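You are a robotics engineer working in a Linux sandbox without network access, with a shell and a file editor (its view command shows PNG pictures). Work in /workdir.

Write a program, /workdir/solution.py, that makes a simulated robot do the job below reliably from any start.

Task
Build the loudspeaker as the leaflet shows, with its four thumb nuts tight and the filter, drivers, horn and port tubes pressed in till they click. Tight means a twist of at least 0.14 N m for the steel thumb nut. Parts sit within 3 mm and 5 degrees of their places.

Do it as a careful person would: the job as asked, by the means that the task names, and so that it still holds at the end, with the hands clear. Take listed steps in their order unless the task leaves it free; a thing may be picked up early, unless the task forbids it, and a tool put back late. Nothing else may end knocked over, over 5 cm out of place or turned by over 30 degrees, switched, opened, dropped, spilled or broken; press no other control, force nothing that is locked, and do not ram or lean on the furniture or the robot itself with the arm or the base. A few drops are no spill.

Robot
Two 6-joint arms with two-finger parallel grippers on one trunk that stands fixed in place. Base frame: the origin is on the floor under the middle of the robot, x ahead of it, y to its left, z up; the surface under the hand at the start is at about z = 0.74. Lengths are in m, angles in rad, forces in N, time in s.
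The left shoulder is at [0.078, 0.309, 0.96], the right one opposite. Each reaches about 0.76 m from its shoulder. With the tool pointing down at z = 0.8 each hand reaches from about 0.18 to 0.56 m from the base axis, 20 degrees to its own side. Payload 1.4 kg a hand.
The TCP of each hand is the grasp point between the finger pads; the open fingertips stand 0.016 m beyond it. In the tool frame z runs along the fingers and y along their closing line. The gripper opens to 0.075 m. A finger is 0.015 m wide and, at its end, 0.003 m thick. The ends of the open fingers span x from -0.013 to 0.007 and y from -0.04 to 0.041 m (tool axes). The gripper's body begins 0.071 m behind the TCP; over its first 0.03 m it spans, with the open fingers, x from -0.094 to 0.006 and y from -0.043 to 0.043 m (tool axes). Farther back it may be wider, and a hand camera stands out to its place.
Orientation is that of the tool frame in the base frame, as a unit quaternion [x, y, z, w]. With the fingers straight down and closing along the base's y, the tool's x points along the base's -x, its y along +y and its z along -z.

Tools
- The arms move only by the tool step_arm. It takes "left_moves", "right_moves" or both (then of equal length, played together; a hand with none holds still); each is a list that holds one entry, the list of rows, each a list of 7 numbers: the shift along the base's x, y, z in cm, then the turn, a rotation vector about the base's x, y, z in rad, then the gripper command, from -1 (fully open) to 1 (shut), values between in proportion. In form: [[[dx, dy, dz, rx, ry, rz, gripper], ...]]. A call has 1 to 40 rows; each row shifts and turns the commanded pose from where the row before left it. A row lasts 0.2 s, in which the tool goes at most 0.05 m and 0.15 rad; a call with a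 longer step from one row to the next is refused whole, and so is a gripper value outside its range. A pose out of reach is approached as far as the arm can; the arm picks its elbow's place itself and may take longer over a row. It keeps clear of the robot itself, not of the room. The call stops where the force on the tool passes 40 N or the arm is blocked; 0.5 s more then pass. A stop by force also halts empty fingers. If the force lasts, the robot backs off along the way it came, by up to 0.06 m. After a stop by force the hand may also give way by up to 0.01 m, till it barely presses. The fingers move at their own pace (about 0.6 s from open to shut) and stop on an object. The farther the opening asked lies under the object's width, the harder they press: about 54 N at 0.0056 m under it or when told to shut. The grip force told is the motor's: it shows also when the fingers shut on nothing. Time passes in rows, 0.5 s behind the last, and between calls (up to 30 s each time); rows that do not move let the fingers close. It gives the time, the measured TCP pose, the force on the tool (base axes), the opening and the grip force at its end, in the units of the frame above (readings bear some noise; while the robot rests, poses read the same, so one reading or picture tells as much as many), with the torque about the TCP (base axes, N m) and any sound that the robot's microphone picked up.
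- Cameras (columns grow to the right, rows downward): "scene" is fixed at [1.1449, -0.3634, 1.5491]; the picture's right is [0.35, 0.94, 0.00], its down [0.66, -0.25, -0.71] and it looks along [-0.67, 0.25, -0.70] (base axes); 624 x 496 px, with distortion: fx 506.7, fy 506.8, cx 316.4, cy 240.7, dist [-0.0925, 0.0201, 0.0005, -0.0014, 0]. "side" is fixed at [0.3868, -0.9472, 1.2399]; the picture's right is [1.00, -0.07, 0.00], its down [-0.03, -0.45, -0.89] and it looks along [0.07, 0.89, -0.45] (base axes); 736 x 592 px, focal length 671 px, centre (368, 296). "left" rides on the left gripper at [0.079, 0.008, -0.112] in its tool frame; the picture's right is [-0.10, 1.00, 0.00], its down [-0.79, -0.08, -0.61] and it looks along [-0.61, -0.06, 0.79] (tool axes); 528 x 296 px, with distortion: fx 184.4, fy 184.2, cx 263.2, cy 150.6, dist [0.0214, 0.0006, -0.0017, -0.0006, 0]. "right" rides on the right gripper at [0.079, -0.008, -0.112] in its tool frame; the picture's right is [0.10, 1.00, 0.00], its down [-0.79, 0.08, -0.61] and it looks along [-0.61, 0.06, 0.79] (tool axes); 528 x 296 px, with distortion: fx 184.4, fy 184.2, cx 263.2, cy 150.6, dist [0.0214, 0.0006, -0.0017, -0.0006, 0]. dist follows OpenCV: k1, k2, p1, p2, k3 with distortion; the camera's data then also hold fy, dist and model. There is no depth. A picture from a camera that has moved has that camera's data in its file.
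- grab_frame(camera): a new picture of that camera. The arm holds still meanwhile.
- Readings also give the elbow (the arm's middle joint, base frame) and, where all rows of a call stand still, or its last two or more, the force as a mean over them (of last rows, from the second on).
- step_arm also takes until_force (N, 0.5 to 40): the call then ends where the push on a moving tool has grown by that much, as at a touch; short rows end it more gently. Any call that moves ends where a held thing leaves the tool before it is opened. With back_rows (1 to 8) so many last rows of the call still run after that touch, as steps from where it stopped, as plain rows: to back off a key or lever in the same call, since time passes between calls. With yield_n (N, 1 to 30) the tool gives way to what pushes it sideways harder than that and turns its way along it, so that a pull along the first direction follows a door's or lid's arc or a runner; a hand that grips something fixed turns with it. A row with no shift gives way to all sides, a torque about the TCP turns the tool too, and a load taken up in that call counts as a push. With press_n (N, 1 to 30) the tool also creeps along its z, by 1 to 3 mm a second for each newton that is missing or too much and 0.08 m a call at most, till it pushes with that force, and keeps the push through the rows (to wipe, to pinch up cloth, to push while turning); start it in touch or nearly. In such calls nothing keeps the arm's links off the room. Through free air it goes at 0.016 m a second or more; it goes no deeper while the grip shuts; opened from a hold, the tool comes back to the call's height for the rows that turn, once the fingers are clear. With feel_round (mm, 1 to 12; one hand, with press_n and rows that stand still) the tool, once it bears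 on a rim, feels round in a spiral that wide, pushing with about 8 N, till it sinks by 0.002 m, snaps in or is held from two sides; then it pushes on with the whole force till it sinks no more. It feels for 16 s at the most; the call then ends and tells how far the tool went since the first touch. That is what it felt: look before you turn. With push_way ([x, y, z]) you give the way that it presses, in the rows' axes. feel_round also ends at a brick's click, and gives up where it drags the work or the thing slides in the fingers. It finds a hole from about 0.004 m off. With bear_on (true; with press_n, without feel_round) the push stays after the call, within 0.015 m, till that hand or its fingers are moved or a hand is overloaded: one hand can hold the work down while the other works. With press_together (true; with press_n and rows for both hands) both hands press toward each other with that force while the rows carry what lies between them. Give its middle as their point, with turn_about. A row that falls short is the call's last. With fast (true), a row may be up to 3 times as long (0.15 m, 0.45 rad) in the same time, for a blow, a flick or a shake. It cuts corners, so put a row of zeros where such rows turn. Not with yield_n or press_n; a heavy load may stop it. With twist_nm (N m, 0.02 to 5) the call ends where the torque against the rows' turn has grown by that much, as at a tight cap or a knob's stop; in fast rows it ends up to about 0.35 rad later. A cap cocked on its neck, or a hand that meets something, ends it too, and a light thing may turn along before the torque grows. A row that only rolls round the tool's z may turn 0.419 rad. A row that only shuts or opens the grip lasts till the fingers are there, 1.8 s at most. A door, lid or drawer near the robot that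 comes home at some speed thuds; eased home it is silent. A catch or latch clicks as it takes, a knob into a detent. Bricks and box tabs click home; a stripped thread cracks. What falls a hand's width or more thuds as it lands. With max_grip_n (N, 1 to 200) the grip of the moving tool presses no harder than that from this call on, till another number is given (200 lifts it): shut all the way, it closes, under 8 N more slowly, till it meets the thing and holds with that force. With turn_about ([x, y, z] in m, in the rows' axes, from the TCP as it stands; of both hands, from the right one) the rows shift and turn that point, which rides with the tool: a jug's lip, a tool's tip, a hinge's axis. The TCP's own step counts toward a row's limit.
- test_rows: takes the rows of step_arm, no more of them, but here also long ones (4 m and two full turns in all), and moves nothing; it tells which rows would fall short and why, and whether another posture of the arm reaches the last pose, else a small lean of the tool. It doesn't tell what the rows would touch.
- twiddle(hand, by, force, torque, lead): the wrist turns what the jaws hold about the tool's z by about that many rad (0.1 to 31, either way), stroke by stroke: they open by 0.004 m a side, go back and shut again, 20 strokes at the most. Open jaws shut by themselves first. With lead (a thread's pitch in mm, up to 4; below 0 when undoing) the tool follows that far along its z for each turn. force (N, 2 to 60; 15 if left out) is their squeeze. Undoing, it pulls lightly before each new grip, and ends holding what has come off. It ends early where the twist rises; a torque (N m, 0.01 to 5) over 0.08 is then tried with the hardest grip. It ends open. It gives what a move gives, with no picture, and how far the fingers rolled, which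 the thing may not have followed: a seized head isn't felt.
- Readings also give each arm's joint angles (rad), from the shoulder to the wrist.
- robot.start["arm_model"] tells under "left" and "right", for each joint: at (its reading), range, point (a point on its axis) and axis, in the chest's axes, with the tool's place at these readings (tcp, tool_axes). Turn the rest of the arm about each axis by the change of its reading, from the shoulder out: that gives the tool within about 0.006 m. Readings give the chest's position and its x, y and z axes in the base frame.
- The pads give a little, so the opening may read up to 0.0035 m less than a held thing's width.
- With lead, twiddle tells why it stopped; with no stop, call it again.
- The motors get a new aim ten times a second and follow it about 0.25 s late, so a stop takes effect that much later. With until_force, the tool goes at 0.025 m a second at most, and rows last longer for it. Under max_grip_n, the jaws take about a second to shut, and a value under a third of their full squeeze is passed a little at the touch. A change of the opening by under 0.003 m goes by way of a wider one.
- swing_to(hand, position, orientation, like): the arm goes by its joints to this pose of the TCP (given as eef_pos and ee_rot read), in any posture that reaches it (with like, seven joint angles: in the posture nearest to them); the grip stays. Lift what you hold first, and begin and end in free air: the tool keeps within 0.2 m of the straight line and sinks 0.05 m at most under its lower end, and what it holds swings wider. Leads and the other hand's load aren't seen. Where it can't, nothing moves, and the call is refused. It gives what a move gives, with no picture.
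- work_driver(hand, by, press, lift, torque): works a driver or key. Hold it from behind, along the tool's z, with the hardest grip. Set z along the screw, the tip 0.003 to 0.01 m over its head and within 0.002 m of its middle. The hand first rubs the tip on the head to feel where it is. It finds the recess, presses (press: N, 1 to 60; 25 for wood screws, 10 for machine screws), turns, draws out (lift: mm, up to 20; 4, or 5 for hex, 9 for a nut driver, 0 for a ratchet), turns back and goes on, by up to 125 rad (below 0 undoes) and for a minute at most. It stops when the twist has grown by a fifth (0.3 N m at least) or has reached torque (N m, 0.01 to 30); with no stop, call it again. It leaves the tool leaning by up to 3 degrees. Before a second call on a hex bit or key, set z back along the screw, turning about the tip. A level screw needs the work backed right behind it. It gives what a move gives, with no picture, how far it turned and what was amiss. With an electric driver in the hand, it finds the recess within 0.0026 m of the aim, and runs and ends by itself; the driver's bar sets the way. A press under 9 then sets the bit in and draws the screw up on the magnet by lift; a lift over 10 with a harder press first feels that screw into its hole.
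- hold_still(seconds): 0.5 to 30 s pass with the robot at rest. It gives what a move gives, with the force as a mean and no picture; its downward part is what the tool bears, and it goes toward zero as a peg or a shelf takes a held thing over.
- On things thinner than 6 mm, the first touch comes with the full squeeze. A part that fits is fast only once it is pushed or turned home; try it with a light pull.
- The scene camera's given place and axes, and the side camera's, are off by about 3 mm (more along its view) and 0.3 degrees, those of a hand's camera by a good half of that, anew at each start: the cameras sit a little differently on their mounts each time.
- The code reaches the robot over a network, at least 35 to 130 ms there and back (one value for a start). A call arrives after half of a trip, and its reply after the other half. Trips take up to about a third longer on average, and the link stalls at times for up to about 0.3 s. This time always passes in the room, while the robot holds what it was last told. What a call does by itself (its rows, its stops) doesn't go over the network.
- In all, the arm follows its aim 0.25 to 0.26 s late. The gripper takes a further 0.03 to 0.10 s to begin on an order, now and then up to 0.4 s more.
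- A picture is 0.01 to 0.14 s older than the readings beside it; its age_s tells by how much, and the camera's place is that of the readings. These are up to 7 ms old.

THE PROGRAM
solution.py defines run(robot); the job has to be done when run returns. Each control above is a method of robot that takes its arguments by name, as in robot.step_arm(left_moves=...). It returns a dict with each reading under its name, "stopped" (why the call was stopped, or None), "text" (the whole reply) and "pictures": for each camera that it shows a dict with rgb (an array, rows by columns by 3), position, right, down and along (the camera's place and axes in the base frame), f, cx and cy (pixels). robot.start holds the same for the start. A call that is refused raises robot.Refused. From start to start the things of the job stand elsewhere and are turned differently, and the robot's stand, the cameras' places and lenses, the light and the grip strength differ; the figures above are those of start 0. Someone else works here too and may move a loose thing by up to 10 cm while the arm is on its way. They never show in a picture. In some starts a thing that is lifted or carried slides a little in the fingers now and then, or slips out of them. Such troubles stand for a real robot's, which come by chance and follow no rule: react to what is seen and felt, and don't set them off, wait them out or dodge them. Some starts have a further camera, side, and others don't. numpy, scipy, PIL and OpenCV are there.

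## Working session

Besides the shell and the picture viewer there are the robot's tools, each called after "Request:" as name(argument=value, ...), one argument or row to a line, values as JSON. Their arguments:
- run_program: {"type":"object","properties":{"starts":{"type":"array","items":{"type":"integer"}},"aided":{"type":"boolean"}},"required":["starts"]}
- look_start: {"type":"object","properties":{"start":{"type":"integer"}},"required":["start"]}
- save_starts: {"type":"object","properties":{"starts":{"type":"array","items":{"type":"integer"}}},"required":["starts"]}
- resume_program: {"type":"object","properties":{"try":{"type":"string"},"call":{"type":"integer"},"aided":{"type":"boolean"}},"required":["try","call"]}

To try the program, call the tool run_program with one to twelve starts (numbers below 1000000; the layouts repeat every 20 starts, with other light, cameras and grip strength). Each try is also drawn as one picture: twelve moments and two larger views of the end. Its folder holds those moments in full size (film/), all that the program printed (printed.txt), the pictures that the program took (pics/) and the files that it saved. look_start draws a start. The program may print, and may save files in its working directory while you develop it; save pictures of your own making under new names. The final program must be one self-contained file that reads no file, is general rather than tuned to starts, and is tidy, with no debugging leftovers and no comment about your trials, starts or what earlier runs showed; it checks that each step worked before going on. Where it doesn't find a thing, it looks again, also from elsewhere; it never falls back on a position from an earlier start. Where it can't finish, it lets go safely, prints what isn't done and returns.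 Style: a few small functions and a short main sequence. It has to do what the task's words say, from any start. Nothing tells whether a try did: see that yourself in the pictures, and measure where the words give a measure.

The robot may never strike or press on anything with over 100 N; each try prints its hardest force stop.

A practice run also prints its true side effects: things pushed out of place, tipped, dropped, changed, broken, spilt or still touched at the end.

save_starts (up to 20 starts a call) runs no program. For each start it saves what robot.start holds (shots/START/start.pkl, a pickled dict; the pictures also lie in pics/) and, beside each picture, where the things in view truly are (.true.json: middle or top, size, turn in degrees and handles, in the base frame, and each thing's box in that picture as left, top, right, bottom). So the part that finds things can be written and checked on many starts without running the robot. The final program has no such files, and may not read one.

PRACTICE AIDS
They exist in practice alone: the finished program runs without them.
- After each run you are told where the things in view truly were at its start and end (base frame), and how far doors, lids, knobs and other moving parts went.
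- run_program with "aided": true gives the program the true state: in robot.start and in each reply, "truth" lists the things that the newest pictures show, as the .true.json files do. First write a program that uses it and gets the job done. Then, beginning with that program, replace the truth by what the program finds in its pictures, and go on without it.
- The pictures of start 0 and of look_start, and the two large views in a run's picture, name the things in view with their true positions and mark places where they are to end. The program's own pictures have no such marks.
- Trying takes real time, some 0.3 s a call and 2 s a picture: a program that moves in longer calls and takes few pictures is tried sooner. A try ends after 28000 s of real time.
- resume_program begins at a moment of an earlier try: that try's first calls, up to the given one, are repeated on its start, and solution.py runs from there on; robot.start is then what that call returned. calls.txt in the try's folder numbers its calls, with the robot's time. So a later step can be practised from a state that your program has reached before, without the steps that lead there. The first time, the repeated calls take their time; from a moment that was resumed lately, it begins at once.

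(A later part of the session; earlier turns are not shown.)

```bash
cd /workdir; ls; ls runs | tail -30; wc -l src/*.py; cat solution.py
```

```text
__pycache__
dev.py
dim.pkl
events.py
exp.py
f1.txt
f2.txt
feas.py
fing.pkl
fing2.pkl
fr.py
free.pkl
freefit.py
jerr.py
jl.py
kin.py
lib_dev.py
mock.py
old
ov.py
pics
poses.pkl
rec.py
runs
shapes.py
shots
solution.py
src
start0
t.py
t2.py
tracing.py
v
vis.py
010_start5
011_start0
011_start1
011_start3
011_start4
011_start5
011_start6
011_start7
012_start10
012_start11
012_start12
012_start18
012_start19
012_start3
012_start8
013_start11
014_start11
015_start11
016_start20
016_start22
016_start24
016_start26
016_start28
016_start29
016_start30
016_start31
016_start33
016_start35
016_start37
016_start39
   71 src/a_geometry.py
  214 src/b_shapes.py
  199 src/c_vision.py
  266 src/d_arm.py
  102 src/e_bench.py
  117 src/f_plan.py
  219 src/h_steps.py
 1188 total
import sys,os; sys.path.insert(0,'/workdir')
from tracing import *
def run(robot):
    spy,b=begin(robot)
    for i in range(len(LEAFLET)):
        checkpoint(spy,b,str(i))
        for attempt in range(2):
            try: dev.fit_part(b,*LEAFLET[i]); break
            except Exception:
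                log('FAIL',i,traceback.format_exc()[-400:])
                for a in b.arms:
                    try:
                        if a.held:
                            p=a.held; dev.let_go(b,a,.06)
                    except Exception: log('FAIL2',traceback.format_exc()[-200:])
                spy.grab_frame(camera='scene')
                for t in b.things:
                    if t.name in KIND.values():
                        p,tilt=true_of(t)
                        if p is not None and size(p[:3,3]-t.pose[:3,3])>.003: log('   moved',t.name,f1(t.pose[:3,3]*1e3),f1(p[:3,3]*1e3),tilt); t.pose=p
                if LEAFLET[i][0]=='nut': break
        else:
            if i<6: return
    for a in b.arms: b.park(a)
```

```bash
cd /workdir; cat src/a_geometry.py src/b_shapes.py src/c_vision.py
```

```text
"""Builds the loudspeaker of the leaflet.

The hand cameras match the edges of known shapes. Each picture refines both the places of the parts
and a model of the arm's own errors. Parts are set in by sight and touch, and each step is checked.
"""
from dataclasses import dataclass

import cv2
import numpy as np
from scipy.linalg import block_diag
from scipy.spatial.transform import Rotation

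MM, DEG = 0.001, np.pi / 180
CORNERS = [(1, 1), (-1, 1), (-1, -1), (1, -1)]


class Trouble(Exception):
    """A step did not work."""


# ---------------------------------------------------------------- poses (4 x 4) and twists (shift, turn)

def turn(vector):
    return cv2.Rodrigues(np.array(vector, float))[0]


def frame(position=(0, 0, 0), rotation=np.eye(3)):
    pose = np.eye(4)
    pose[:3, :3], pose[:3, 3] = rotation, position
    return pose


def flat(x, y, z, yaw=0.0):
    return frame((x, y, z), turn((0, 0, yaw)))


def inverse(pose):
    return frame(-pose[:3, :3].T @ pose[:3, 3], pose[:3, :3].T)


def apply(pose, points):
    return np.asarray(points) @ pose[:3, :3].T + pose[:3, 3]


def nudged(pose, twist):
    return frame(pose[:3, 3] + twist[:3], turn(twist[3:]) @ pose[:3, :3])


def raised(pose, height):
    return frame((0, 0, height)) @ pose


def twist_to(pose, goal):
    return np.r_[goal[:3, 3] - pose[:3, 3], Rotation.from_matrix(goal[:3, :3] @ pose[:3, :3].T).as_rotvec()]


def yaw_of(pose):
    return np.arctan2(pose[1, 0], pose[0, 0])


def size(vector):
    return float(np.linalg.norm(vector))


def least_squares(matrix, vector):
    return np.linalg.solve(matrix.T @ matrix + 1e-6 * np.eye(6), matrix.T @ vector)


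def spread(across, up, tilt, yaw):
    """Standard deviations of a twist, from mm and degrees."""
    return np.array([across * MM, across * MM, up * MM, tilt * DEG, tilt * DEG, yaw * DEG])
# ---------------------------------------------------------------- shapes

EDGE, DARK_LINE = 0, 1


class Shape:
    """Edges to look for and solids that hide them; given in mm from the middle of the foot, kept in m."""

    def __init__(self, step=3.0):
        self.step, self.marks = step, np.zeros((0, 8))
        self.boxes, self.drums, self.limbs, self.fitted = [], [], [], []

    def add(self, points, tangents, kind, weight):
        n = len(points)
        self.marks = np.vstack([self.marks, np.c_[points * MM, tangents * self.step * MM, [kind] * n, [weight] * n]])

    def line(self, a, b, kind=EDGE, weight=1.0):
        a, b = np.array(a, float), np.array(b, float)
        n = max(int(size(b - a) / self.step + 0.37) - 1, 1)
        self.add(a + np.outer(np.arange(1, n + 1) / (n + 1), b - a), np.tile((b - a) / size(b - a), (n, 1)), kind, weight)

    def path(self, corners, **how):
        for a, b in zip(corners, corners[1:]):
            self.line(a, b, **how)

    def rect(self, x, y, z, at=(0, 0), **how):
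        self.path([(at[0] + i * x, at[1] + j * y, z) for i, j in CORNERS + CORNERS[:1]], **how)

    def uprights(self, x, y, z0, z1, **how):
        for i, j in CORNERS:
            self.line((i * x, j * y, z0), (i * x, j * y, z1), **how)

    def ring(self, centre, radius, n, axes=(0, 1), weight=1.0):
        angle = np.arange(n)[:, None] * 2 * np.pi / n
        u, v = np.eye(3)[list(axes)]
        self.add(centre + radius * (np.cos(angle) * u + np.sin(angle) * v), np.cos(angle) * v - np.sin(angle) * u, EDGE, weight)

    def box(self, a, b):
        self.boxes.append(((np.minimum(a, b) + 0.3) * MM, (np.maximum(a, b) - 0.3) * MM))

    def drum(self, radius, z0, z1, at=(0, 0), limbs=0, weight=1.0):
        self.drums.append(np.array([*at, radius - 0.3, z0 + 0.3, z1 - 0.3]) * MM)
        self.limbs += [[at[0] * MM, at[1] * MM, z * MM, radius * MM, weight] for z in np.linspace(z0, z1, limbs + 2)[1:-1]]

    def outline(self, eye):
        """The marks as seen from eye, with the sides of the drums and the parts fitted to this one."""
        marks = [self.marks]
        if self.limbs:
            limbs = np.array(self.limbs * 2)
            to_eye = eye[:2] - limbs[:, :2]
            half = np.arccos(np.minimum(limbs[:, 3] / np.linalg.norm(to_eye, axis=1), 1))
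            angle = np.arctan2(to_eye[:, 1], to_eye[:, 0]) + half * np.repeat([1, -1], len(self.limbs))
            xy = limbs[:, :2] + limbs[:, 3:4] * np.c_[np.cos(angle), np.sin(angle)]
            marks.append(np.c_[xy, limbs[:, 2], [[0, 0, self.step * MM, EDGE]] * len(xy), limbs[:, 4]])
        for shape, pose in self.fitted:
            own = shape.outline(apply(inverse(pose), eye))
            marks.append(np.c_[apply(pose, own[:, :3]), own[:, 3:6] @ pose[:3, :3].T, own[:, 6:]])
        return np.vstack(marks)

    def hides(self, pose, eye, points):
        eye, points = apply(inverse(pose), eye), apply(inverse(pose), points)
        way = points - eye + 1e-12
        hidden = np.zeros(len(points), bool)
        for low, high in self.boxes:
            a, b = (low - eye) / way, (high - eye) / way
            hidden |= np.minimum(a, b).max(1).clip(0) < np.minimum(np.maximum(a, b).min(1), 1)
        for x, y, radius, z0, z1 in self.drums:
            off, level = eye[:2] - (x, y), (way[:, :2] ** 2).sum(1)
            middle = -(way[:, :2] @ off) / level
            half = np.sqrt(np.maximum(middle ** 2 - (off @ off - radius ** 2) / level, 0))
            a, b = (z0 - eye[2]) / way[:, 2], (z1 - eye[2]) / way[:, 2]
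            hidden |= np.maximum(middle - half, np.minimum(a, b)).clip(0) < np.minimum(middle + half, np.maximum(a, b)).clip(None, 1)
        for shape, place in self.fitted:
            hidden |= shape.hides(place, eye, points)
        return hidden

    def distance(self, pose, points):
        """How far each point is from the solids; below zero inside."""
        points = apply(inverse(pose), points)
        outside = [np.maximum(low - points, points - high) for low, high in self.boxes]
        outside += [np.c_[np.hypot(points[:, 0] - x, points[:, 1] - y) - radius, np.maximum(z0 - points[:, 2], points[:, 2] - z1)]
                    for x, y, radius, z0, z1 in self.drums]
        return np.min([np.ones(len(points))] + [np.linalg.norm(d.clip(0), axis=1) + d.max(1).clip(None, 0) for d in outside]
                      + [shape.distance(place, points) for shape, place in self.fitted], axis=0)


def cabinet_shape():
    s, top = Shape(4), 77.5
    s.rect(65, 200, top)
    s.rect(65, 200, 0, weight=0.3)
    s.uprights(65, 200, 0, top, weight=0.5)
    s.path([(-65, -65, 36.2), (-65, 65, 36.2), (-65, 65, 52.7), (-65, -65, 52.7), (-65, -65, 36.2)])
    s.rect(52.4, 187.4, 12.2, weight=0.3)
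    s.rect(31.5, 19.85, 14.1, kind=DARK_LINE, weight=2)
    s.box((-65, -200, 0), (65, 200, 12.2))
    for k in (1, -1):
        s.line((k * 52.4, -171.8, top), (k * 52.4, 171.8, top))
        s.line((-36.7, k * 187.4, top), (36.7, k * 187.4, top))
        s.box((k * 52.4, -200, 0), (k * 65, 200, top))
        s.box((-65, k * 187.4, 0), (65, k * 200, top))
    for i, j in CORNERS:
        post = [(i * 52.4, j * 171.8), (i * 36.7, j * 171.8), (i * 36.7, j * 187.4)]
        s.path([(*xy, top) for xy in post])
        for xy in post:
            s.line((*xy, 12.2), (*xy, top), weight=0.5)
        s.box((*post[0], 0), (*post[2], top))
        s.drum(2.55, top, 95, (i * 46.2, j * 181), limbs=4, weight=0.5)
        for y in (24.2, 29.1, 34.8, 39.7):
            s.line((i * 46, j * y, 12.2), (i * 46, j * y, 58), weight=0.3)
    return s


def baffle_shape():
    s = Shape(4)
    s.rect(65, 200, 9)
    s.rect(65, 200, 0)
    s.box((-65, -200, 0), (65, 200, 9))
    s.rect(20.2, 20.2, 9, at=(16, 0))
    for i, j in CORNERS:
        s.ring((i * 46, j * 181, 9), 3.3, 8)
    for j in (1, -1):
        s.ring((16, j * 63, 9), 22.7, 32)
        s.ring((16, j * 125, 9), 22.7, 32)
        s.ring((-36, j * 94, 9), 12.1, 20)
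    return s


def tray_shape(x, y, outward):
    """A tray, and the room beyond it, where other things stand."""
    s = Shape(5)
    s.rect(x, y, 8)
    s.box((-300, outward * (y + 27), 0), (300, outward * 400, 100))
    return s


def block_shape(x, y, z, foot=1.0):
    s = Shape()
    s.rect(x, y, z)
    s.rect(x, y, 0, weight=foot)
    s.uprights(x, y, 0, z, weight=foot)
    s.box((-x, -y, 0), (x, y, z))
    return s


def brace_shape():
    s = block_shape(3, 52.5, 63.4)
    for i, j in CORNERS:
        s.ring((3 * i, 25 * j, 31.3), 11, 20, axes=(1, 2))
    return s


def nut_shape():
    s = Shape()
    s.ring((0, 0, 12.55), 10.75, 24)
    s.ring((0, 0, 12.55), 2.7, 8)
    s.ring((0, 0, 0), 10.75, 24, weight=0.5)
    s.drum(10.75, 0, 12.55, limbs=3)
    return s


def driver_shape():
    s = Shape()
    s.ring((0, 0, 44.25), 26.95, 48)
    s.ring((0, 0, 44.25), 22.1, 48)
    s.ring((0, 0, 35.85), 26.95, 48)
    s.ring((0, 0, 0), 18.3, 32, weight=0.5)
    s.drum(26.95, 35.85, 44.25, limbs=2)
    s.drum(18.3, 0, 15, limbs=4)
    s.drum(19, 15, 35.85)
    return s


def horn_shape():
    s = Shape()
    s.rect(25, 25, 44)
    s.rect(25, 25, 35.6)
    s.uprights(25, 25, 35.6, 44)
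    s.box((-25, -25, 35.6), (25, 25, 44))
    s.drum(15, 0, 35.6)
    return s


def port_shape():
    s = Shape()
    s.ring((0, 0, 43.25), 16.1, 32)
    s.ring((0, 0, 43.25), 11.5, 24, weight=0.3)
    s.ring((0, 0, 35.4), 16.1, 32)
    s.ring((0, 0, 0), 11.55, 24)
    s.drum(16.1, 35.4, 43.25, limbs=2)
    s.drum(11.55, 0, 35.4, limbs=10)
    return s


SHAPES = {'cabinet': cabinet_shape(), 'baffle': baffle_shape(), 'filter': block_shape(29.8, 17.9, 25.1),
          'brace': brace_shape(), 'pad': block_shape(25.4, 50.2, 15.7, foot=0.3), 'nut': nut_shape(),
          'driver': driver_shape(), 'horn': horn_shape(), 'port': port_shape(),
          'right tray': tray_shape(145.5, 92.6, -1), 'left tray': tray_shape(136, 90.8, 1)}

# The two fingers as their camera sees them: x, y outward from the pad, z in the tool's frame, in mm.
FINGERS = {-1: [(-45.4, 2.3, -30.1), (-7.5, 0.3, 13.2), (4, 1.2, 17.3), (7, 2.4, 11.8), (8, 6.6, -15.6), (7.2, 22.7, -51.9), (5.1, 24.3, -68.6)],
           1: [(-44.6, 1.4, -30.8), (-7.1, -0.2, 13.9), (3.4, 0.8, 17.2), (6.6, 1.5, 12.8), (7.7, 5.5, -15), (7.9, 22.7, -56.3), (4.7, 25.7, -61.5)]}



def hand_balls(opening):
    """Balls that fill the hand and the room that it needs around it: x, y, z and radius in the tool's frame, in m."""
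    def chain(*balls):
        return np.vstack([np.linspace(a, b, int(size(np.subtract(a, b)) / 7) + 2) for a, b in zip(balls, balls[1:])])

    finger = chain((-93, 22, -54, 3), (-70, 16, -45, 3), (-45, 10, -30, 2), (-7.5, 3, 13, 0), (4.5, 3, 16, 0), (7, 3, 11, 0),
                   (7, 6, -15, 1), (7, 22, -52, 2), (7, 23, -70, 3), (-93, 22, -70, 3)) + (0, opening / 2 / MM, 0, 0)
    body = chain((0, 37, -77, 8), (0, -37, -77, 8), (-88, -37, -77, 8), (-88, 37, -77, 8))
    camera = np.vstack([chain((0, 0, -125, 16), (70, 0, -125, 16)), [(87, -8, -122, 22), (87, 8, -122, 22)]])
    return np.vstack([finger, finger * (1, -1, 1, 1), body, camera]) * MM
# ---------------------------------------------------------------- matching shapes to pictures

class View:
    """A picture with its lens and the camera's pose."""

    def __init__(self, picture):
        self.image = picture['rgb'].astype(np.float32)
        self.focal = np.array([picture['f'], picture.get('fy', picture['f'])])
        self.centre = np.array([picture['cx'], picture['cy']]) - 0.4
        self.dist = np.array(picture.get('dist', np.zeros(5)), float)
        axes = np.array([picture['right'], picture['down'], picture['along']]).T
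        self.pose = frame(picture['position'], Rotation.from_matrix(axes).as_matrix())
        self.clear = np.zeros(self.image.shape[:2], np.uint8)
        self.clear[3:-3, 3:-3] = 1

    def project(self, points, pose=None):
        local = apply(inverse(self.pose if pose is None else pose), points)
        x, y = ((local[..., i] / np.maximum(local[..., 2], 1e-3)).clip(-2, 2) for i in (0, 1))
        k1, k2, p1, p2, _ = self.dist
        r = x * x + y * y
        gain = 1 + k1 * r + k2 * r * r
        bent = [x * gain + 2 * p1 * x * y + p2 * (r + 2 * x * x), y * gain + p1 * (r + 2 * y * y) + 2 * p2 * x * y]
        return np.where(local[..., 2:] > 0.01, np.stack(bent, -1) * self.focal + self.centre, -9)

    def index(self, pixels):
        height, width = self.clear.shape
        return (pixels[..., 1] + 0.5).clip(0, height - 1).astype(int), (pixels[..., 0] + 0.5).clip(0, width - 1).astype(int)

    def is_clear(self, pixels):
        return self.clear[self.index(pixels)] > 0

    def cover(self, pixels):
        corners = pixels.round().astype(np.int32)
        cv2.fillPoly(self.clear, [corners], 0)
        cv2.polylines(self.clear, [corners], True, 0, 4)

    def sample(self, pixels):
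        return cv2.remap(self.image, pixels.astype(np.float32), None, cv2.INTER_CUBIC, borderMode=cv2.BORDER_REPLICATE)


class Thing:
    def __init__(self, name, pose, shape=None):
        self.name, self.pose, self.shape = name, pose, shape or SHAPES[name]

    def shift(self, twist):
        self.pose = nudged(self.pose, twist)


class Marks:
    """The marks of some things that a view can see; the others only hide."""

    def __init__(self, view, things, others=()):
        eye = view.pose[:3, 3]
        marks = [t.shape.outline(apply(inverse(t.pose), eye)) for t in things]
        owner = np.repeat(np.arange(len(things)), [len(m) for m in marks])
        points = np.vstack([apply(t.pose, m[:, :3]) for t, m in zip(things, marks)])
        tangents = np.vstack([m[:, 3:6] @ t.pose[:3, :3].T for t, m in zip(things, marks)])
        pixels = view.project(points)
        seen = np.flatnonzero(view.is_clear(pixels))
        for thing in [*things, *others]:
            seen = seen[~thing.shape.hides(thing.pose, eye, points[seen])]
        marks = np.vstack(marks)[seen]
        self.owner, self.local, self.kind = owner[seen], marks[:, :3], marks[:, 6]
        self.points, self.pixels = points[seen], pixels[seen]
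        along = view.project(self.points + tangents[seen]) - self.pixels
        length = np.linalg.norm(along, axis=1) + 1e-9
        self.along = along / length[:, None]
        self.normal = self.along[:, ::-1] * (1, -1)
        self.weight = marks[:, 7] * np.minimum(length / 3, 1)
        self.trust = np.zeros(len(seen))

    def search(self, view, reach):
        """The three strongest edges across each mark: their offsets in pixels and how clear they are."""
        steps = np.arange(-reach - 2.5, reach + 2.51, 0.5)
        across = self.pixels[:, None] + steps[:, None] * self.normal[:, None]
        colour = sum(view.sample(across + k * self.along[:, None]) for k in (-1, 0, 1)) / 3
        grey = colour.mean(2)
        edge = np.linalg.norm(colour[:, 5:-3] - colour[:, 3:-5], axis=2)
        line = (np.minimum(grey[:, 8:], grey[:, :-8]) * 0.2 + (grey[:, 8:] + grey[:, :-8]) * 0.4 - grey[:, 4:-4]).clip(0)
        strength = np.where(self.kind[:, None] == EDGE, edge, line) / (grey[:, 4:-4] + 40)
        left, mid, right = strength[:, :-2], strength[:, 1:-1], strength[:, 2:]
        peak = mid * ((mid > left) & (mid >= right) & view.is_clear(across[:, 5:-5]))
        offset = steps[5:-5] + (0.25 * (right - left) / np.maximum(2 * mid - left - right, 1e-6)).clip(-1, 1)
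        best = np.argsort(-peak, axis=1)[:, :3]
        peak = np.take_along_axis(peak, best, 1)
        return np.take_along_axis(offset, best, 1), peak ** 2 / (peak ** 2 + 0.08 ** 2) * (peak / (peak[:, :1] + 1e-6)) ** 0.5

    def match(self, owner=None):
        """The share of the marks that lie on an edge, and how many there are."""
        weight = self.weight if owner is None else self.weight * (self.owner == owner)
        return float(weight @ self.trust / (weight.sum() + 1e-9)), float(weight.sum())


def fit(view, things, doubt, reaches=(6, 2.5), others=(), prior=None):
    """Moves the camera and the things till their marks lie on the picture's edges.

    doubt is the covariance of their twists about the prior poses. The marks come back with the new one."""
    bodies = [view, *things]
    prior, stiff = prior or [b.pose for b in bodies], np.linalg.inv(doubt)
    for reach in reaches:
        marks = Marks(view, things, others)
        marks.doubt = doubt
        if not len(marks.owner):
            break
        offsets, clarity = marks.search(view, reach)
        rows = np.arange(len(marks.owner))[:, None]
        for sigma in np.geomspace(reach * 0.6, max(reach * 0.15, 0.45), 6):
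            poses = np.array([t.pose for t in things])[marks.owner]
            arms = np.einsum('nij,nj->ni', poses[:, :3, :3], marks.local)
            points = arms + poses[:, :3, 3]
            errors = offsets - ((view.project(points) - marks.pixels) * marks.normal).sum(1)[:, None]
            odds = clarity * np.exp(-0.5 * (errors / sigma) ** 2)
            marks.trust = odds.sum(1) / (odds.sum(1) + 0.1)
            error = (odds * errors).sum(1) / (odds.sum(1) + 1e-9)
            local = apply(inverse(view.pose), points)
            n = marks.normal * view.focal / local[:, 2:]
            pull = np.c_[n, -(n * local[:, :2]).sum(1) / local[:, 2]] @ view.pose[:3, :3].T
            slope = np.zeros((len(points), len(stiff)))
            slope[:, :6] = -np.c_[pull, np.cross(points - view.pose[:3, 3], pull)]
            slope[rows, 6 + 6 * marks.owner[:, None] + np.arange(6)] = np.c_[pull, np.cross(arms, pull)]
            weight = marks.trust * marks.weight / (sigma + 0.4) ** 2
            info = slope.T * weight @ slope + stiff
            home = np.concatenate([twist_to(b.pose, p) for b, p in zip(bodies, prior)])
            step = np.linalg.solve(info, slope.T @ (weight * error) + stiff @ home)
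            for body, twist in zip(bodies, step.reshape(-1, 6)):
                body.pose = nudged(body.pose, twist)
        marks.doubt = np.linalg.inv(info)
    marks.moved = np.concatenate([twist_to(p, b.pose) for b, p in zip(bodies, prior)])
    return marks


def edge_maps(view, blur):
    """For eight directions, how much each pixel looks like an edge that way."""
    image = cv2.GaussianBlur(view.image, (0, 0), 0.7)
    gx, gy = (cv2.Sobel(image, cv2.CV_32F, i, 1 - i) / 8 for i in (1, 0))
    level = (image.mean(2) + 40) ** 2
    xx, xy, yy = ((a * b).sum(2) / level for a, b in ((gx, gx), (gx, gy), (gy, gy)))
    angle, power = np.arctan2(2 * xy, xx - yy) / 2, xx + yy
    power = power / (power + 0.04 ** 2 + cv2.GaussianBlur(power, (0, 0), 2)) * view.clear
    maps = [cv2.GaussianBlur(power * np.cos(angle - np.float32(k * np.pi / 8)) ** 8, (0, 0), blur) for k in range(8)]
    return np.array([m - cv2.blur(m, (21, 21)) for m in maps]) * view.clear


def edge_score(view, maps, pixels, normals, weights):
    way = (np.arctan2(normals[..., 1], normals[..., 0]) * 8 / np.pi).round().astype(int) % 8
    return (maps[(way, *view.index(pixels))] * weights).sum(-1)


def best_aim(view, things, span, pivot):
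    """The camera's pose, turned about the pivot by up to span, at which the things' edges match best."""
    marks = Marks(view, things)
    pick = slice(None, None, len(marks.owner) // 300 + 1)

    def turned(w):
        return frame(pivot) @ frame(rotation=turn(view.pose[:3, :3] @ w)) @ frame(-pivot) @ view.pose

    flow = np.array([view.project(marks.points[pick], turned(w * 0.01)) - marks.pixels[pick] for w in np.eye(3)]) / 0.01
    fine, coarse = np.arange(-span, span, 0.008), np.arange(-span, span, 0.016)
    grid = np.stack(np.meshgrid(fine, fine, coarse), -1).reshape(-1, 3).astype(np.float32)
    pixels = marks.pixels[pick].astype(np.float32) + np.tensordot(grid, flow.astype(np.float32), 1)
    return turned(grid[edge_score(view, edge_maps(view, 1.5), pixels, marks.normal[pick], marks.weight[pick]).argmax()])


class Belief:
    """The joint covariance of the arms' errors and the things' poses; a Kalman filter."""

    def __init__(self):
        self.cov, self.slots = np.zeros((0, 0)), {}

    def reset(self, member, deviations):
        if member not in self.slots:
            self.slots[member] = len(self.cov) + np.arange(len(deviations))
            self.cov = block_diag(self.cov, np.diag(deviations))
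        self.fade(self.slots[member], 0, deviations)

    def fade(self, slots, keep, deviations):
        self.cov[slots] *= keep
        self.cov[:, slots] *= keep
        self.cov[slots, slots] += deviations ** 2

    def loosen(self, member, deviations):
        self.fade(self.slots[member], 1, deviations)

    def link(self, arm, camera_link, things):
        """How the twists of a camera and of some things follow from the whole state."""
        link = np.zeros((6 + 6 * len(things), len(self.cov)))
        link[:6, self.slots[arm]] = camera_link
        for i, thing in enumerate(things, 1):
            if thing in self.slots:
                link[6 * i + np.arange(6), self.slots[thing]] = 1
        return link

    def learn(self, link, doubt, marks):
        gain = np.linalg.solve(doubt, link @ self.cov).T
        self.cov = self.cov - gain @ (doubt - marks.doubt) @ gain.T
        self.cov = (self.cov + self.cov.T) / 2
        step = gain @ marks.moved
        for member, slots in self.slots.items():
            member.shift(step[slots])
```

```bash
cd /workdir; cat src/d_arm.py src/e_bench.py
```

```text
# ---------------------------------------------------------------- the arms

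JOINTS = [0, 1, 3, 4, 5, 6]
LASH = np.array([1.5, 0.7, 0, 0.5, 1.5, 0.5]) * 0.001   # how far each link trails its motor
PLAY = np.array([3, 6.5, 2, 3.5, 4, 4]) * 0.001 + LASH  # how far it trails the command
WANDER = np.array([2, 2, 2, 3, 3, 3]) * 0.001         # backlash that changes from posture to posture
STIFFNESS = np.array([80, 80, 80, 10, 10, 10.0])      # N m per rad
ZERO, DRIFT, SAG, MOUNT, FOOT = slice(0, 6), slice(6, 12), slice(12, 16), slice(16, 22), slice(22, 28)
OPEN, CLEAR = 0.075, 0.86                            # the widest opening; the height above all that stands about
DOWN = np.diag([-1.0, 1, -1])
WRIST, LONGEST = (-0.044, 0, -0.24), 0.55            # the wrist in the tool's frame, and how far it can get from the foot
BENT, CRUISE = 0.45, 0.65                            # the least bend of the elbow at work and on the way
TIP = np.array([0.0045, 0, 0.0155])                  # between the lowest corners of the pads


def grip_pose(tip, yaw, lean, roll=0.0):
    """The tool's pose with its tip there, leaning toward the direction yaw and rolled to the right of it."""
    rotation = turn((0, 0, yaw)) @ turn((-roll, 0, 0)) @ turn((0, -lean, 0)) @ DOWN
    return frame(np.array(tip) - rotation @ TIP, rotation)


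class Arm:
    """One arm, moved by true poses: its readings are corrected by the errors that its camera has shown."""

    def __init__(self, robot, side, belief):
        self.robot, self.side, self.belief = robot, side, belief
        model, chest = robot.start['arm_model'][side], np.array(robot.start['chest position'])
        self.at, self.limits = np.array(model['at'])[JOINTS], np.array(model['range'])[JOINTS]
        self.pivots, axes = np.array(model['point'])[JOINTS] + chest, np.array(model['axis'])[JOINTS]
        self.axes = axes / np.linalg.norm(axes, axis=1, keepdims=True)
        self.rest = frame(chest + model['tcp'], Rotation.from_matrix(np.array(model['tool_axes']).T).as_matrix())
        self.errors = np.zeros(28)
        self.errors[SAG] = 0.03, 0.01, 0.043, 0.082
        belief.reset(self, np.r_[0.02, 0.02, 0.02, 0.03, 0.04, 0.05, WANDER, [0.015] * 4, spread(2, 2, 0.25, 0.25), spread(5, 3, 0.8, 0.1)])
        self.joints, self.slack, self.strain, self.opening, self.held = self.at, np.zeros(6), np.zeros(6), OPEN, None
        self.hold, self.grasped, self.usual_match, self.clicked = np.eye(4), np.eye(4), 0.72, False
        self.read(robot.start)
        self.aim = self.joints
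        self.mount = inverse(self.chain(self.joints)[0]) @ View(robot.start['pictures'][side]).pose

    def shift(self, step):
        self.errors += step

    def chain(self, joints):
        """The tool's pose and the joints' pivots and axes."""
        pose, pivots, axes = np.eye(4), [], []
        for pivot, axis, angle in zip(self.pivots, self.axes, joints - self.at):
            pivots.append(apply(pose, pivot))
            axes.append(pose[:3, :3] @ axis)
            rotation = turn(axis * angle)
            pose = pose @ frame(pivot - rotation @ pivot, rotation)
        return pose @ self.rest, np.array(pivots), np.array(axes)

    def jacobian(self, joints, point=(0, 0, 0)):
        pose, pivots, axes = self.chain(joints)
        return pose, np.vstack([np.cross(axes, apply(pose, point) - pivots).T, axes.T])

    def leverage(self, joints):
        """The lever that the hand's weight has on the joints that sag."""
        return -self.jacobian(joints, (-0.04, 0, -0.13))[1][2, 1:5]

    def bend(self, joints):
        return self.errors[ZERO] + self.errors[DRIFT] + np.r_[0, self.errors[SAG] * self.leverage(joints), 0]

    @property
    def foot(self):
        return nudged(frame(self.pivots[0]), self.errors[FOOT]) @ frame(-self.pivots[0])

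    def pose_at(self, joints):
        return self.foot @ self.chain(joints + self.bend(joints))[0]

    @property
    def pose(self):
        return self.pose_at(self.joints)

    @property
    def camera(self):
        """The camera's pose in the tool's frame."""
        return nudged(self.mount, self.errors[MOUNT])

    def approach(self, pose, seed=None, elbow=BENT):
        """The joint readings for a true pose, drawn in till the elbow stays bent; and how far it was drawn in."""
        goal = inverse(self.foot) @ pose
        joints = np.array([self.bearing(pose[:3, 3]), 0.8, 1, 1, 1.57, 0]) if seed is None else seed + self.bend(seed)
        for _ in range(20):
            now, jacobian = self.jacobian(joints)
            error, short = twist_to(now, goal), 0
            step = least_squares(jacobian, error)
            if joints[2] + step[2] < elbow:
                error -= jacobian[:, 2] * (elbow - joints[2])
                jacobian[:, 2] = np.cos(joints[0]), np.sin(joints[0]), 0, 0, 0, 0
                step = least_squares(jacobian, error)
                short, step[2] = step[2], elbow - joints[2]
            joints = joints + step * 0.4 / max(np.abs(step).max(), 0.4)
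            if np.abs(step).max() < 0.002:
                return joints - self.bend(joints), short
        return joints - self.bend(joints), np.inf

    def solve(self, pose, seed=None):
        """The joint readings at which the tool truly has this pose, or None."""
        if size(apply(pose, WRIST) - self.pivots[0] - (0, 0, 0.04)) > LONGEST:
            return None
        joints, short = self.approach(pose, seed)
        return joints if not short and self.margin(joints) > 0 else None

    def margin(self, joints):
        """How far the joints are from their stops, and the elbow from being too straight."""
        elbow = joints[2] + self.bend(joints)[2]
        return min((joints - self.limits[:, 0]).min() - 0.03, (self.limits[:, 1] - joints).min() - 0.03, (elbow - BENT + 0.01) / 5)

    def ease(self, poses):
        """The least margin over some poses; below zero if one is out of reach."""
        least, joints = np.inf, None
        for pose in poses:
            joints = self.solve(pose, joints)
            if joints is None:
                return -1
            least = min(least, self.margin(joints))
        return least

    def bearing(self, point):
        way = np.asarray(point)[:2] - self.pivots[0, :2]
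        return np.arctan2(way[1], way[0])

    def read(self, reply):
        def reading(name):
            return np.array(reply[f'{self.side}_{name}'])

        joints = reading('joint angles')[JOINTS]
        pose, jacobian = self.jacobian(joints)
        told = frame(reading('eef_pos'), Rotation.from_quat(reading('ee_rot')).as_matrix())
        weight = np.repeat([1 / 0.0004 ** 2, 1 / 0.0013 ** 2], 3)
        joints = joints + np.linalg.solve(jacobian.T * weight @ jacobian + np.eye(6) / 0.0008 ** 2, jacobian.T * weight @ twist_to(pose, told))
        joints = joints - LASH * self.slack / PLAY
        keep = np.exp(-size(joints - self.joints) / 0.5 - 0.03)
        self.errors[DRIFT] *= keep
        self.belief.fade(self.belief.slots[self][DRIFT], keep, WANDER * np.sqrt(1 - keep ** 2))
        self.joints, self.width, self.force, self.moment = joints, float(reading('gripper_width')), reading('contact_force'), reading('moment')

    def strain_for(self, joints, point, force, torque=(0, 0, 0)):
        """How far beyond its joints the arm is to be commanded to push so at a point of the tool's frame."""
        return self.jacobian(joints + self.bend(joints), point)[1].T @ np.r_[force, torque] / STIFFNESS

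    def rows(self, path, strains):
        """Rows for step_arm that lead through these joint angles, allowing for the joints' friction."""
        rows, told = [], self.aim + self.slack + self.strain
        pose = self.chain(told)[0]
        for joints, strain in zip(path, np.broadcast_to(strains, (len(path), 6))):
            self.slack = (self.slack + 4 * (joints + strain - self.aim - self.strain)).clip(-PLAY, PLAY)
            self.aim, self.strain, goal = joints, strain, joints + self.slack + strain
            twist = twist_to(pose, self.chain(goal)[0])
            count = int(max(size(twist[:3]) / 0.046, size(twist[3:]) / 0.14, abs(goal[2] - told[2]) / 0.11)) + 1
            for told in np.linspace(told, goal, count + 1)[1:]:
                twist, pose = twist_to(pose, self.chain(told)[0]), self.chain(told)[0]
                parts = int(max(size(twist[:3]) / 0.0499, size(twist[3:]) / 0.1499)) + 1
                rows += [[*(twist[:3] * 100 / parts), *(twist[3:] / parts), 1 - 2 * self.opening / OPEN]] * parts
        return [[float(value) for value in row] for row in rows]

    def play(self, path, strains=0, free=True, **options):
        """Runs through joint angles. In free air, what the arm falls short by is made up for from then on."""
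        rows = self.rows(path, strains)
        for start in range(0, len(rows), 40):
            reply = self.robot.step_arm(**{f'{self.side}_moves': [rows[start:start + 40]]}, **options)
            self.read(reply)
            self.clicked |= any(sound in str(reply.get('heard')) for sound in ('snap', 'click'))
            if reply['stopped'] or 'out of reach' in reply['text']:
                self.aim, self.slack, self.strain = self.joints, np.zeros(6), np.zeros(6)
                raise Trouble(f"the {self.side} arm was stopped: {reply['stopped'] or 'out of reach'}")
        if free:
            miss = size(twist_to(self.pose, self.pose_at(self.aim))[:3])
            self.aim = self.aim + 0.7 * (self.joints - self.aim) * 0.012 / max(miss, 0.012)

    def path(self, poses, elbows=BENT):
        path = [self.aim]
        for pose, elbow in zip(poses, np.broadcast_to(elbows, len(poses))):
            path.append(self.approach(pose, path[-1], elbow)[0].clip(*self.limits.T))
        return path[1:]

    def follow(self, poses, elbows=BENT, **options):
        """Leads the tool through poses in free air, and lets it come to rest."""
        path = self.path(poses, elbows)
        self.play(path + path[-1:], **options)

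    def move(self, goal, step=0.012, **options):
        """Goes straight to a pose."""
        begin = self.pose_at(self.aim)
        twist = twist_to(begin, self.within_reach(goal))
        count = int(max(size(twist[:3]), size(twist[3:]) / 5) / step) + 1
        self.follow([nudged(begin, twist * i / count) for i in range(1, count + 1)], **options)

    def within_reach(self, pose, elbow=BENT):
        return self.pose_at(self.approach(pose, None, elbow)[0])

    def stance(self, pose):
        """A pose as bearing, distance, height, and the hand's yaw off that bearing, roll and lean."""
        yaw, roll, lean = Rotation.from_matrix(pose[:3, :3] @ DOWN).as_euler('ZXY')
        tip = apply(pose, TIP)
        bearing = self.bearing(tip)
        return np.array([bearing, size(tip[:2] - self.pivots[0, :2]), tip[2], (yaw - bearing + np.pi) % (2 * np.pi) - np.pi, -roll, -lean])

    def travel(self, goal):
        """Goes up till the hand and its load clear everything, round the arm's foot, and down to a pose."""
        begin = self.pose_at(self.aim)
        height = CLEAR + max(goal[2, 3] - (goal @ self.hold)[2, 3] if self.held else 0, 0.016)

        def upward(pose):
            rises = np.r_[np.arange(0, height - pose[2, 3] - 0.004, 0.016), max(height - pose[2, 3], 0)]
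            return [(raised(pose, up), min(BENT + 4 * up, CRUISE)) for up in rises]

        up, down, across = upward(begin), upward(goal)[::-1], []
        first, last = (self.stance(self.within_reach(pose, CRUISE)) for pose, _ in (up[-1], down[0]))
        count = int(np.abs((last - first) / (0.07, 0.04, 0.04, 0.12, 0.1, 0.1)).max()) + 2
        for bearing, radius, level, yaw, roll, lean in np.linspace(first, last, count)[1:-1]:
            tip = self.pivots[0] * (1, 1, 0) + (radius * np.cos(bearing), radius * np.sin(bearing), level)
            across.append((grip_pose(tip, bearing + yaw, lean, roll), CRUISE))
        self.follow(*zip(*up[1:], *across, *down))

    def settle(self, goal, tolerance=0.0015, tries=2):
        for _ in range(tries):
            if size(twist_to(self.pose, self.within_reach(goal))[:3]) > tolerance:
                self.move(goal)

    def push(self, poses, forces, point):
        """Leads the tool through poses while a point of its frame pushes down with these forces."""
        path = self.path(poses, BENT - 0.03)
        strains = [self.strain_for(joints, point, (0, 0, -force)) for joints, force in zip(path, np.broadcast_to(forces, len(poses)))]
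        self.play(path, strains, free=False)

    def grip(self, opening, squeeze=200):
        self.opening = opening
        self.play([self.aim], free=False, max_grip_n=squeeze)

    def finger_outlines(self):
        mirror = 1 if self.side == 'right' else -1
        return [np.array([(x, mirror * k * (y + self.width / 2 / MM), z) for x, y, z in points]) for k, points in FINGERS.items()]

    def snap(self):
        """A picture from the hand's camera, with the hand itself masked."""
        view = View(self.robot.grab_frame(camera=self.side)['pictures'][self.side])
        view.pose = self.pose @ self.camera
        for outline in self.finger_outlines():
            inner = outline[0] * (0, 1, 0)
            view.cover(view.project(np.vstack([outline, inner + (7, 0, -70), inner + (-70, 0, -60)]) * MM, self.camera))
            view.cover(view.project(np.vstack([outline[2:], inner + (7, 0, -70), outline[1] * (0, 1, 1) + (7, 0, 0)]) * MM, self.camera))
        view.clear[203:, 100:430] = 0
        return view

    def camera_link(self):
        """How the camera's twist follows from the arm's errors."""
        pose, jacobian = self.jacobian(self.joints + self.bend(self.joints), self.camera[:3, 3])
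        foot = np.eye(6)
        foot[:3, 3:] = np.cross(np.eye(3), apply(pose, self.camera[:3, 3]) - self.pivots[0]).T
        return np.c_[jacobian, jacobian, jacobian[:, 1:5] * self.leverage(self.joints), np.kron(np.eye(2), pose[:3, :3]), foot]

    def find_fingers(self, view):
        """Learns from the fingers' edges how the camera sits on the hand."""
        shape, kept = Shape(2), (view.pose, view.clear)
        for outline in self.finger_outlines():
            shape.path(list(outline))
        view.pose, view.clear = self.camera, np.ones_like(view.clear)
        link = self.belief.link(self, np.eye(28)[MOUNT], [None])
        doubt = link @ self.belief.cov @ link.T + np.diag(np.r_[spread(0.1, 0.1, 0.01, 0.01), spread(0.6, 0.6, 0.15, 0.15)] ** 2)
        marks = fit(view, [Thing('fingers', np.eye(4), shape)], doubt, (7, 4, 2.5))
        if marks.match()[0] > 0.5:
            self.belief.learn(link, doubt, marks)
        view.pose, view.clear = self.pose @ self.camera, kept[1]
# ---------------------------------------------------------------- what lies on the bench

TABLE, TRAY = 0.74, 0.748
SURE, LOOSE = spread(0.3, 0.2, 0.05, 0.2), spread(2, 1.5, 1.5, 2)


class Bench:
    """The two arms and the things that stand about."""

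    def __init__(self, robot):
        self.robot, self.belief, self.things = robot, Belief(), []
        self.arms = self.left, self.right = [Arm(robot, side, self.belief) for side in ('left', 'right')]

    def put(self, thing, deviations):
        if thing not in self.things:
            self.things.append(thing)
        self.belief.reset(thing, deviations)
        return thing

    def named(self, name):
        return [thing for thing in self.things if thing.name == name]

    def nearest_arm(self, pose):
        return min(self.arms, key=lambda arm: size(pose[:2, 3] - arm.pivots[0, :2]))

    def park(self, arm):
        side = np.sign(arm.pivots[0, 1])
        if size(arm.pose[:2, 3] - (0.3, 0.42 * side)) > 0.05:
            arm.travel(grip_pose((0.3, 0.42 * side, 0.92), 0.46 * side, 0))

    def use(self, arm):
        """Gets the other arm out of this one's way."""
        self.park(self.right if arm is self.left else self.left)

    def room(self, pose, opening, without=None):
        """How much room the hand has to spare at a pose."""
        balls = hand_balls(opening)
        points = apply(pose, balls[:, :3])
        gaps = [t.shape.distance(t.pose, points) for t in self.things if t is not without and size(t.pose[:3, 3] - pose[:3, 3]) < 0.4]
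        return (np.min(gaps + [points[:, 2] - TABLE], axis=0) - balls[:, 3]).min()

    def resting_places(self, part):
        """Free places between the arms: on the baffle while it lies on its tray, then on that tray."""
        ground = next((raised(baffle.pose, 0.009) for baffle in self.named('baffle')), self.stand)
        places = [ground @ flat(0, y, 0) for y in (0.08, 0.02, 0.13, -0.04)]
        return [p for p in places if all(size(t.pose[:2, 3] - p[:2, 3]) > 0.07 for t in self.things if t.name in KINDS and t.name != 'baffle' and t is not part)]

    def look(self, arm, view=None):
        """Takes a picture and corrects the arm's errors and the things' poses by it."""
        view = view or arm.snap()
        seen = np.bincount(Marks(view, self.things).owner, minlength=len(self.things))
        things = [thing for thing, count in zip(self.things, seen) if count > 3]
        others = [t for t in self.things if t not in things] + ([Thing(arm.held.name, arm.pose @ arm.hold)] if arm.held else [])
        view.match = {}
        if not things:
            return view
        link, prior = self.belief.link(arm, arm.camera_link(), things), [view.pose] + [t.pose for t in things]
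        noise = np.r_[spread(0.3, 0.3, 0.06, 0.06), np.tile(spread(0.25, 0.25, 0.08, 0.08), len(things))]

        def attempt(cov):
            doubt = link @ cov @ link.T + np.diag(noise ** 2)
            unsure, view.pose = np.sqrt(np.diag(doubt)[3:6].max()), prior[0]
            if unsure > 0.01:
                view.pose = best_aim(view, things, min(3 * unsure, 0.13), apply(arm.pose, (0, 0, -0.2)))
            copies = [Thing(t.name, t.pose, t.shape) for t in things]
            return fit(view, copies, doubt, (7, 4, 2.5) if unsure > 0.007 else (5, 2.5), others, prior), doubt

        best, doubt = attempt(self.belief.cov)
        if best.match()[0] < 0.82 * arm.usual_match and best.match()[1] > 150:
            wider, drift = self.belief.cov.copy(), self.belief.slots[arm][DRIFT]
            wider[drift, drift] += (3 * WANDER) ** 2
            marks, wider_doubt = attempt(wider)
            if marks.match()[0] > best.match()[0] + 0.08:
                best, doubt, self.belief.cov = marks, wider_doubt, wider
        view.match, view.marks = {t: best.match(i) for i, t in enumerate(things)}, best
        if best.match()[0] > 0.6 * arm.usual_match:
            self.belief.learn(link, doubt, best)
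        if best.match()[1] > 400:
            arm.usual_match += (0.5 if best.match()[0] > arm.usual_match else 0.05) * (best.match()[0] - arm.usual_match)
        view.pose = arm.pose @ arm.camera
        return view

    def look_at_held(self, arm, view):
        """Finds how the part sits in the fingers. Between the pads it can only slide and swivel."""
        view_pose, view.pose = view.pose, arm.camera
        others = [Thing(t.name, inverse(arm.pose) @ t.pose, t.shape) for t in self.things]
        swivel = np.r_[np.cross((0, 1, 0), arm.hold[:3, 3] - TIP), 0, 1, 0]
        sag = np.r_[arm.pose[2, :3], 0, 0, 0]
        best = None
        for slide, turned in ((1.2, 1.2), (5, 7)):
            ways = np.vstack([np.diag(spread(0.5, 0.5, 0.5, 0.5)), sag * slide * MM, swivel * turned * DEG, np.eye(6)[0] * slide * MM / 3])
            part = Thing(arm.held.name, arm.hold)
            marks = fit(view, [part], block_diag(np.eye(6) * 1e-10, ways.T @ ways), (slide + 4, 4, 2.5), others, [arm.camera, arm.grasped])
            if best is None or marks.match()[0] > best[0].match()[0] + 0.08:
                best = marks, part.pose, slide
        marks, pose, slide = best
        view.pose, view.held_marks = view_pose, marks
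        if marks.match()[0] > 0.65 * arm.usual_match and marks.match()[1] > 10:
            arm.hold = pose
            if slide > 2:
                arm.grasped = pose
        return marks.match()[0]
```

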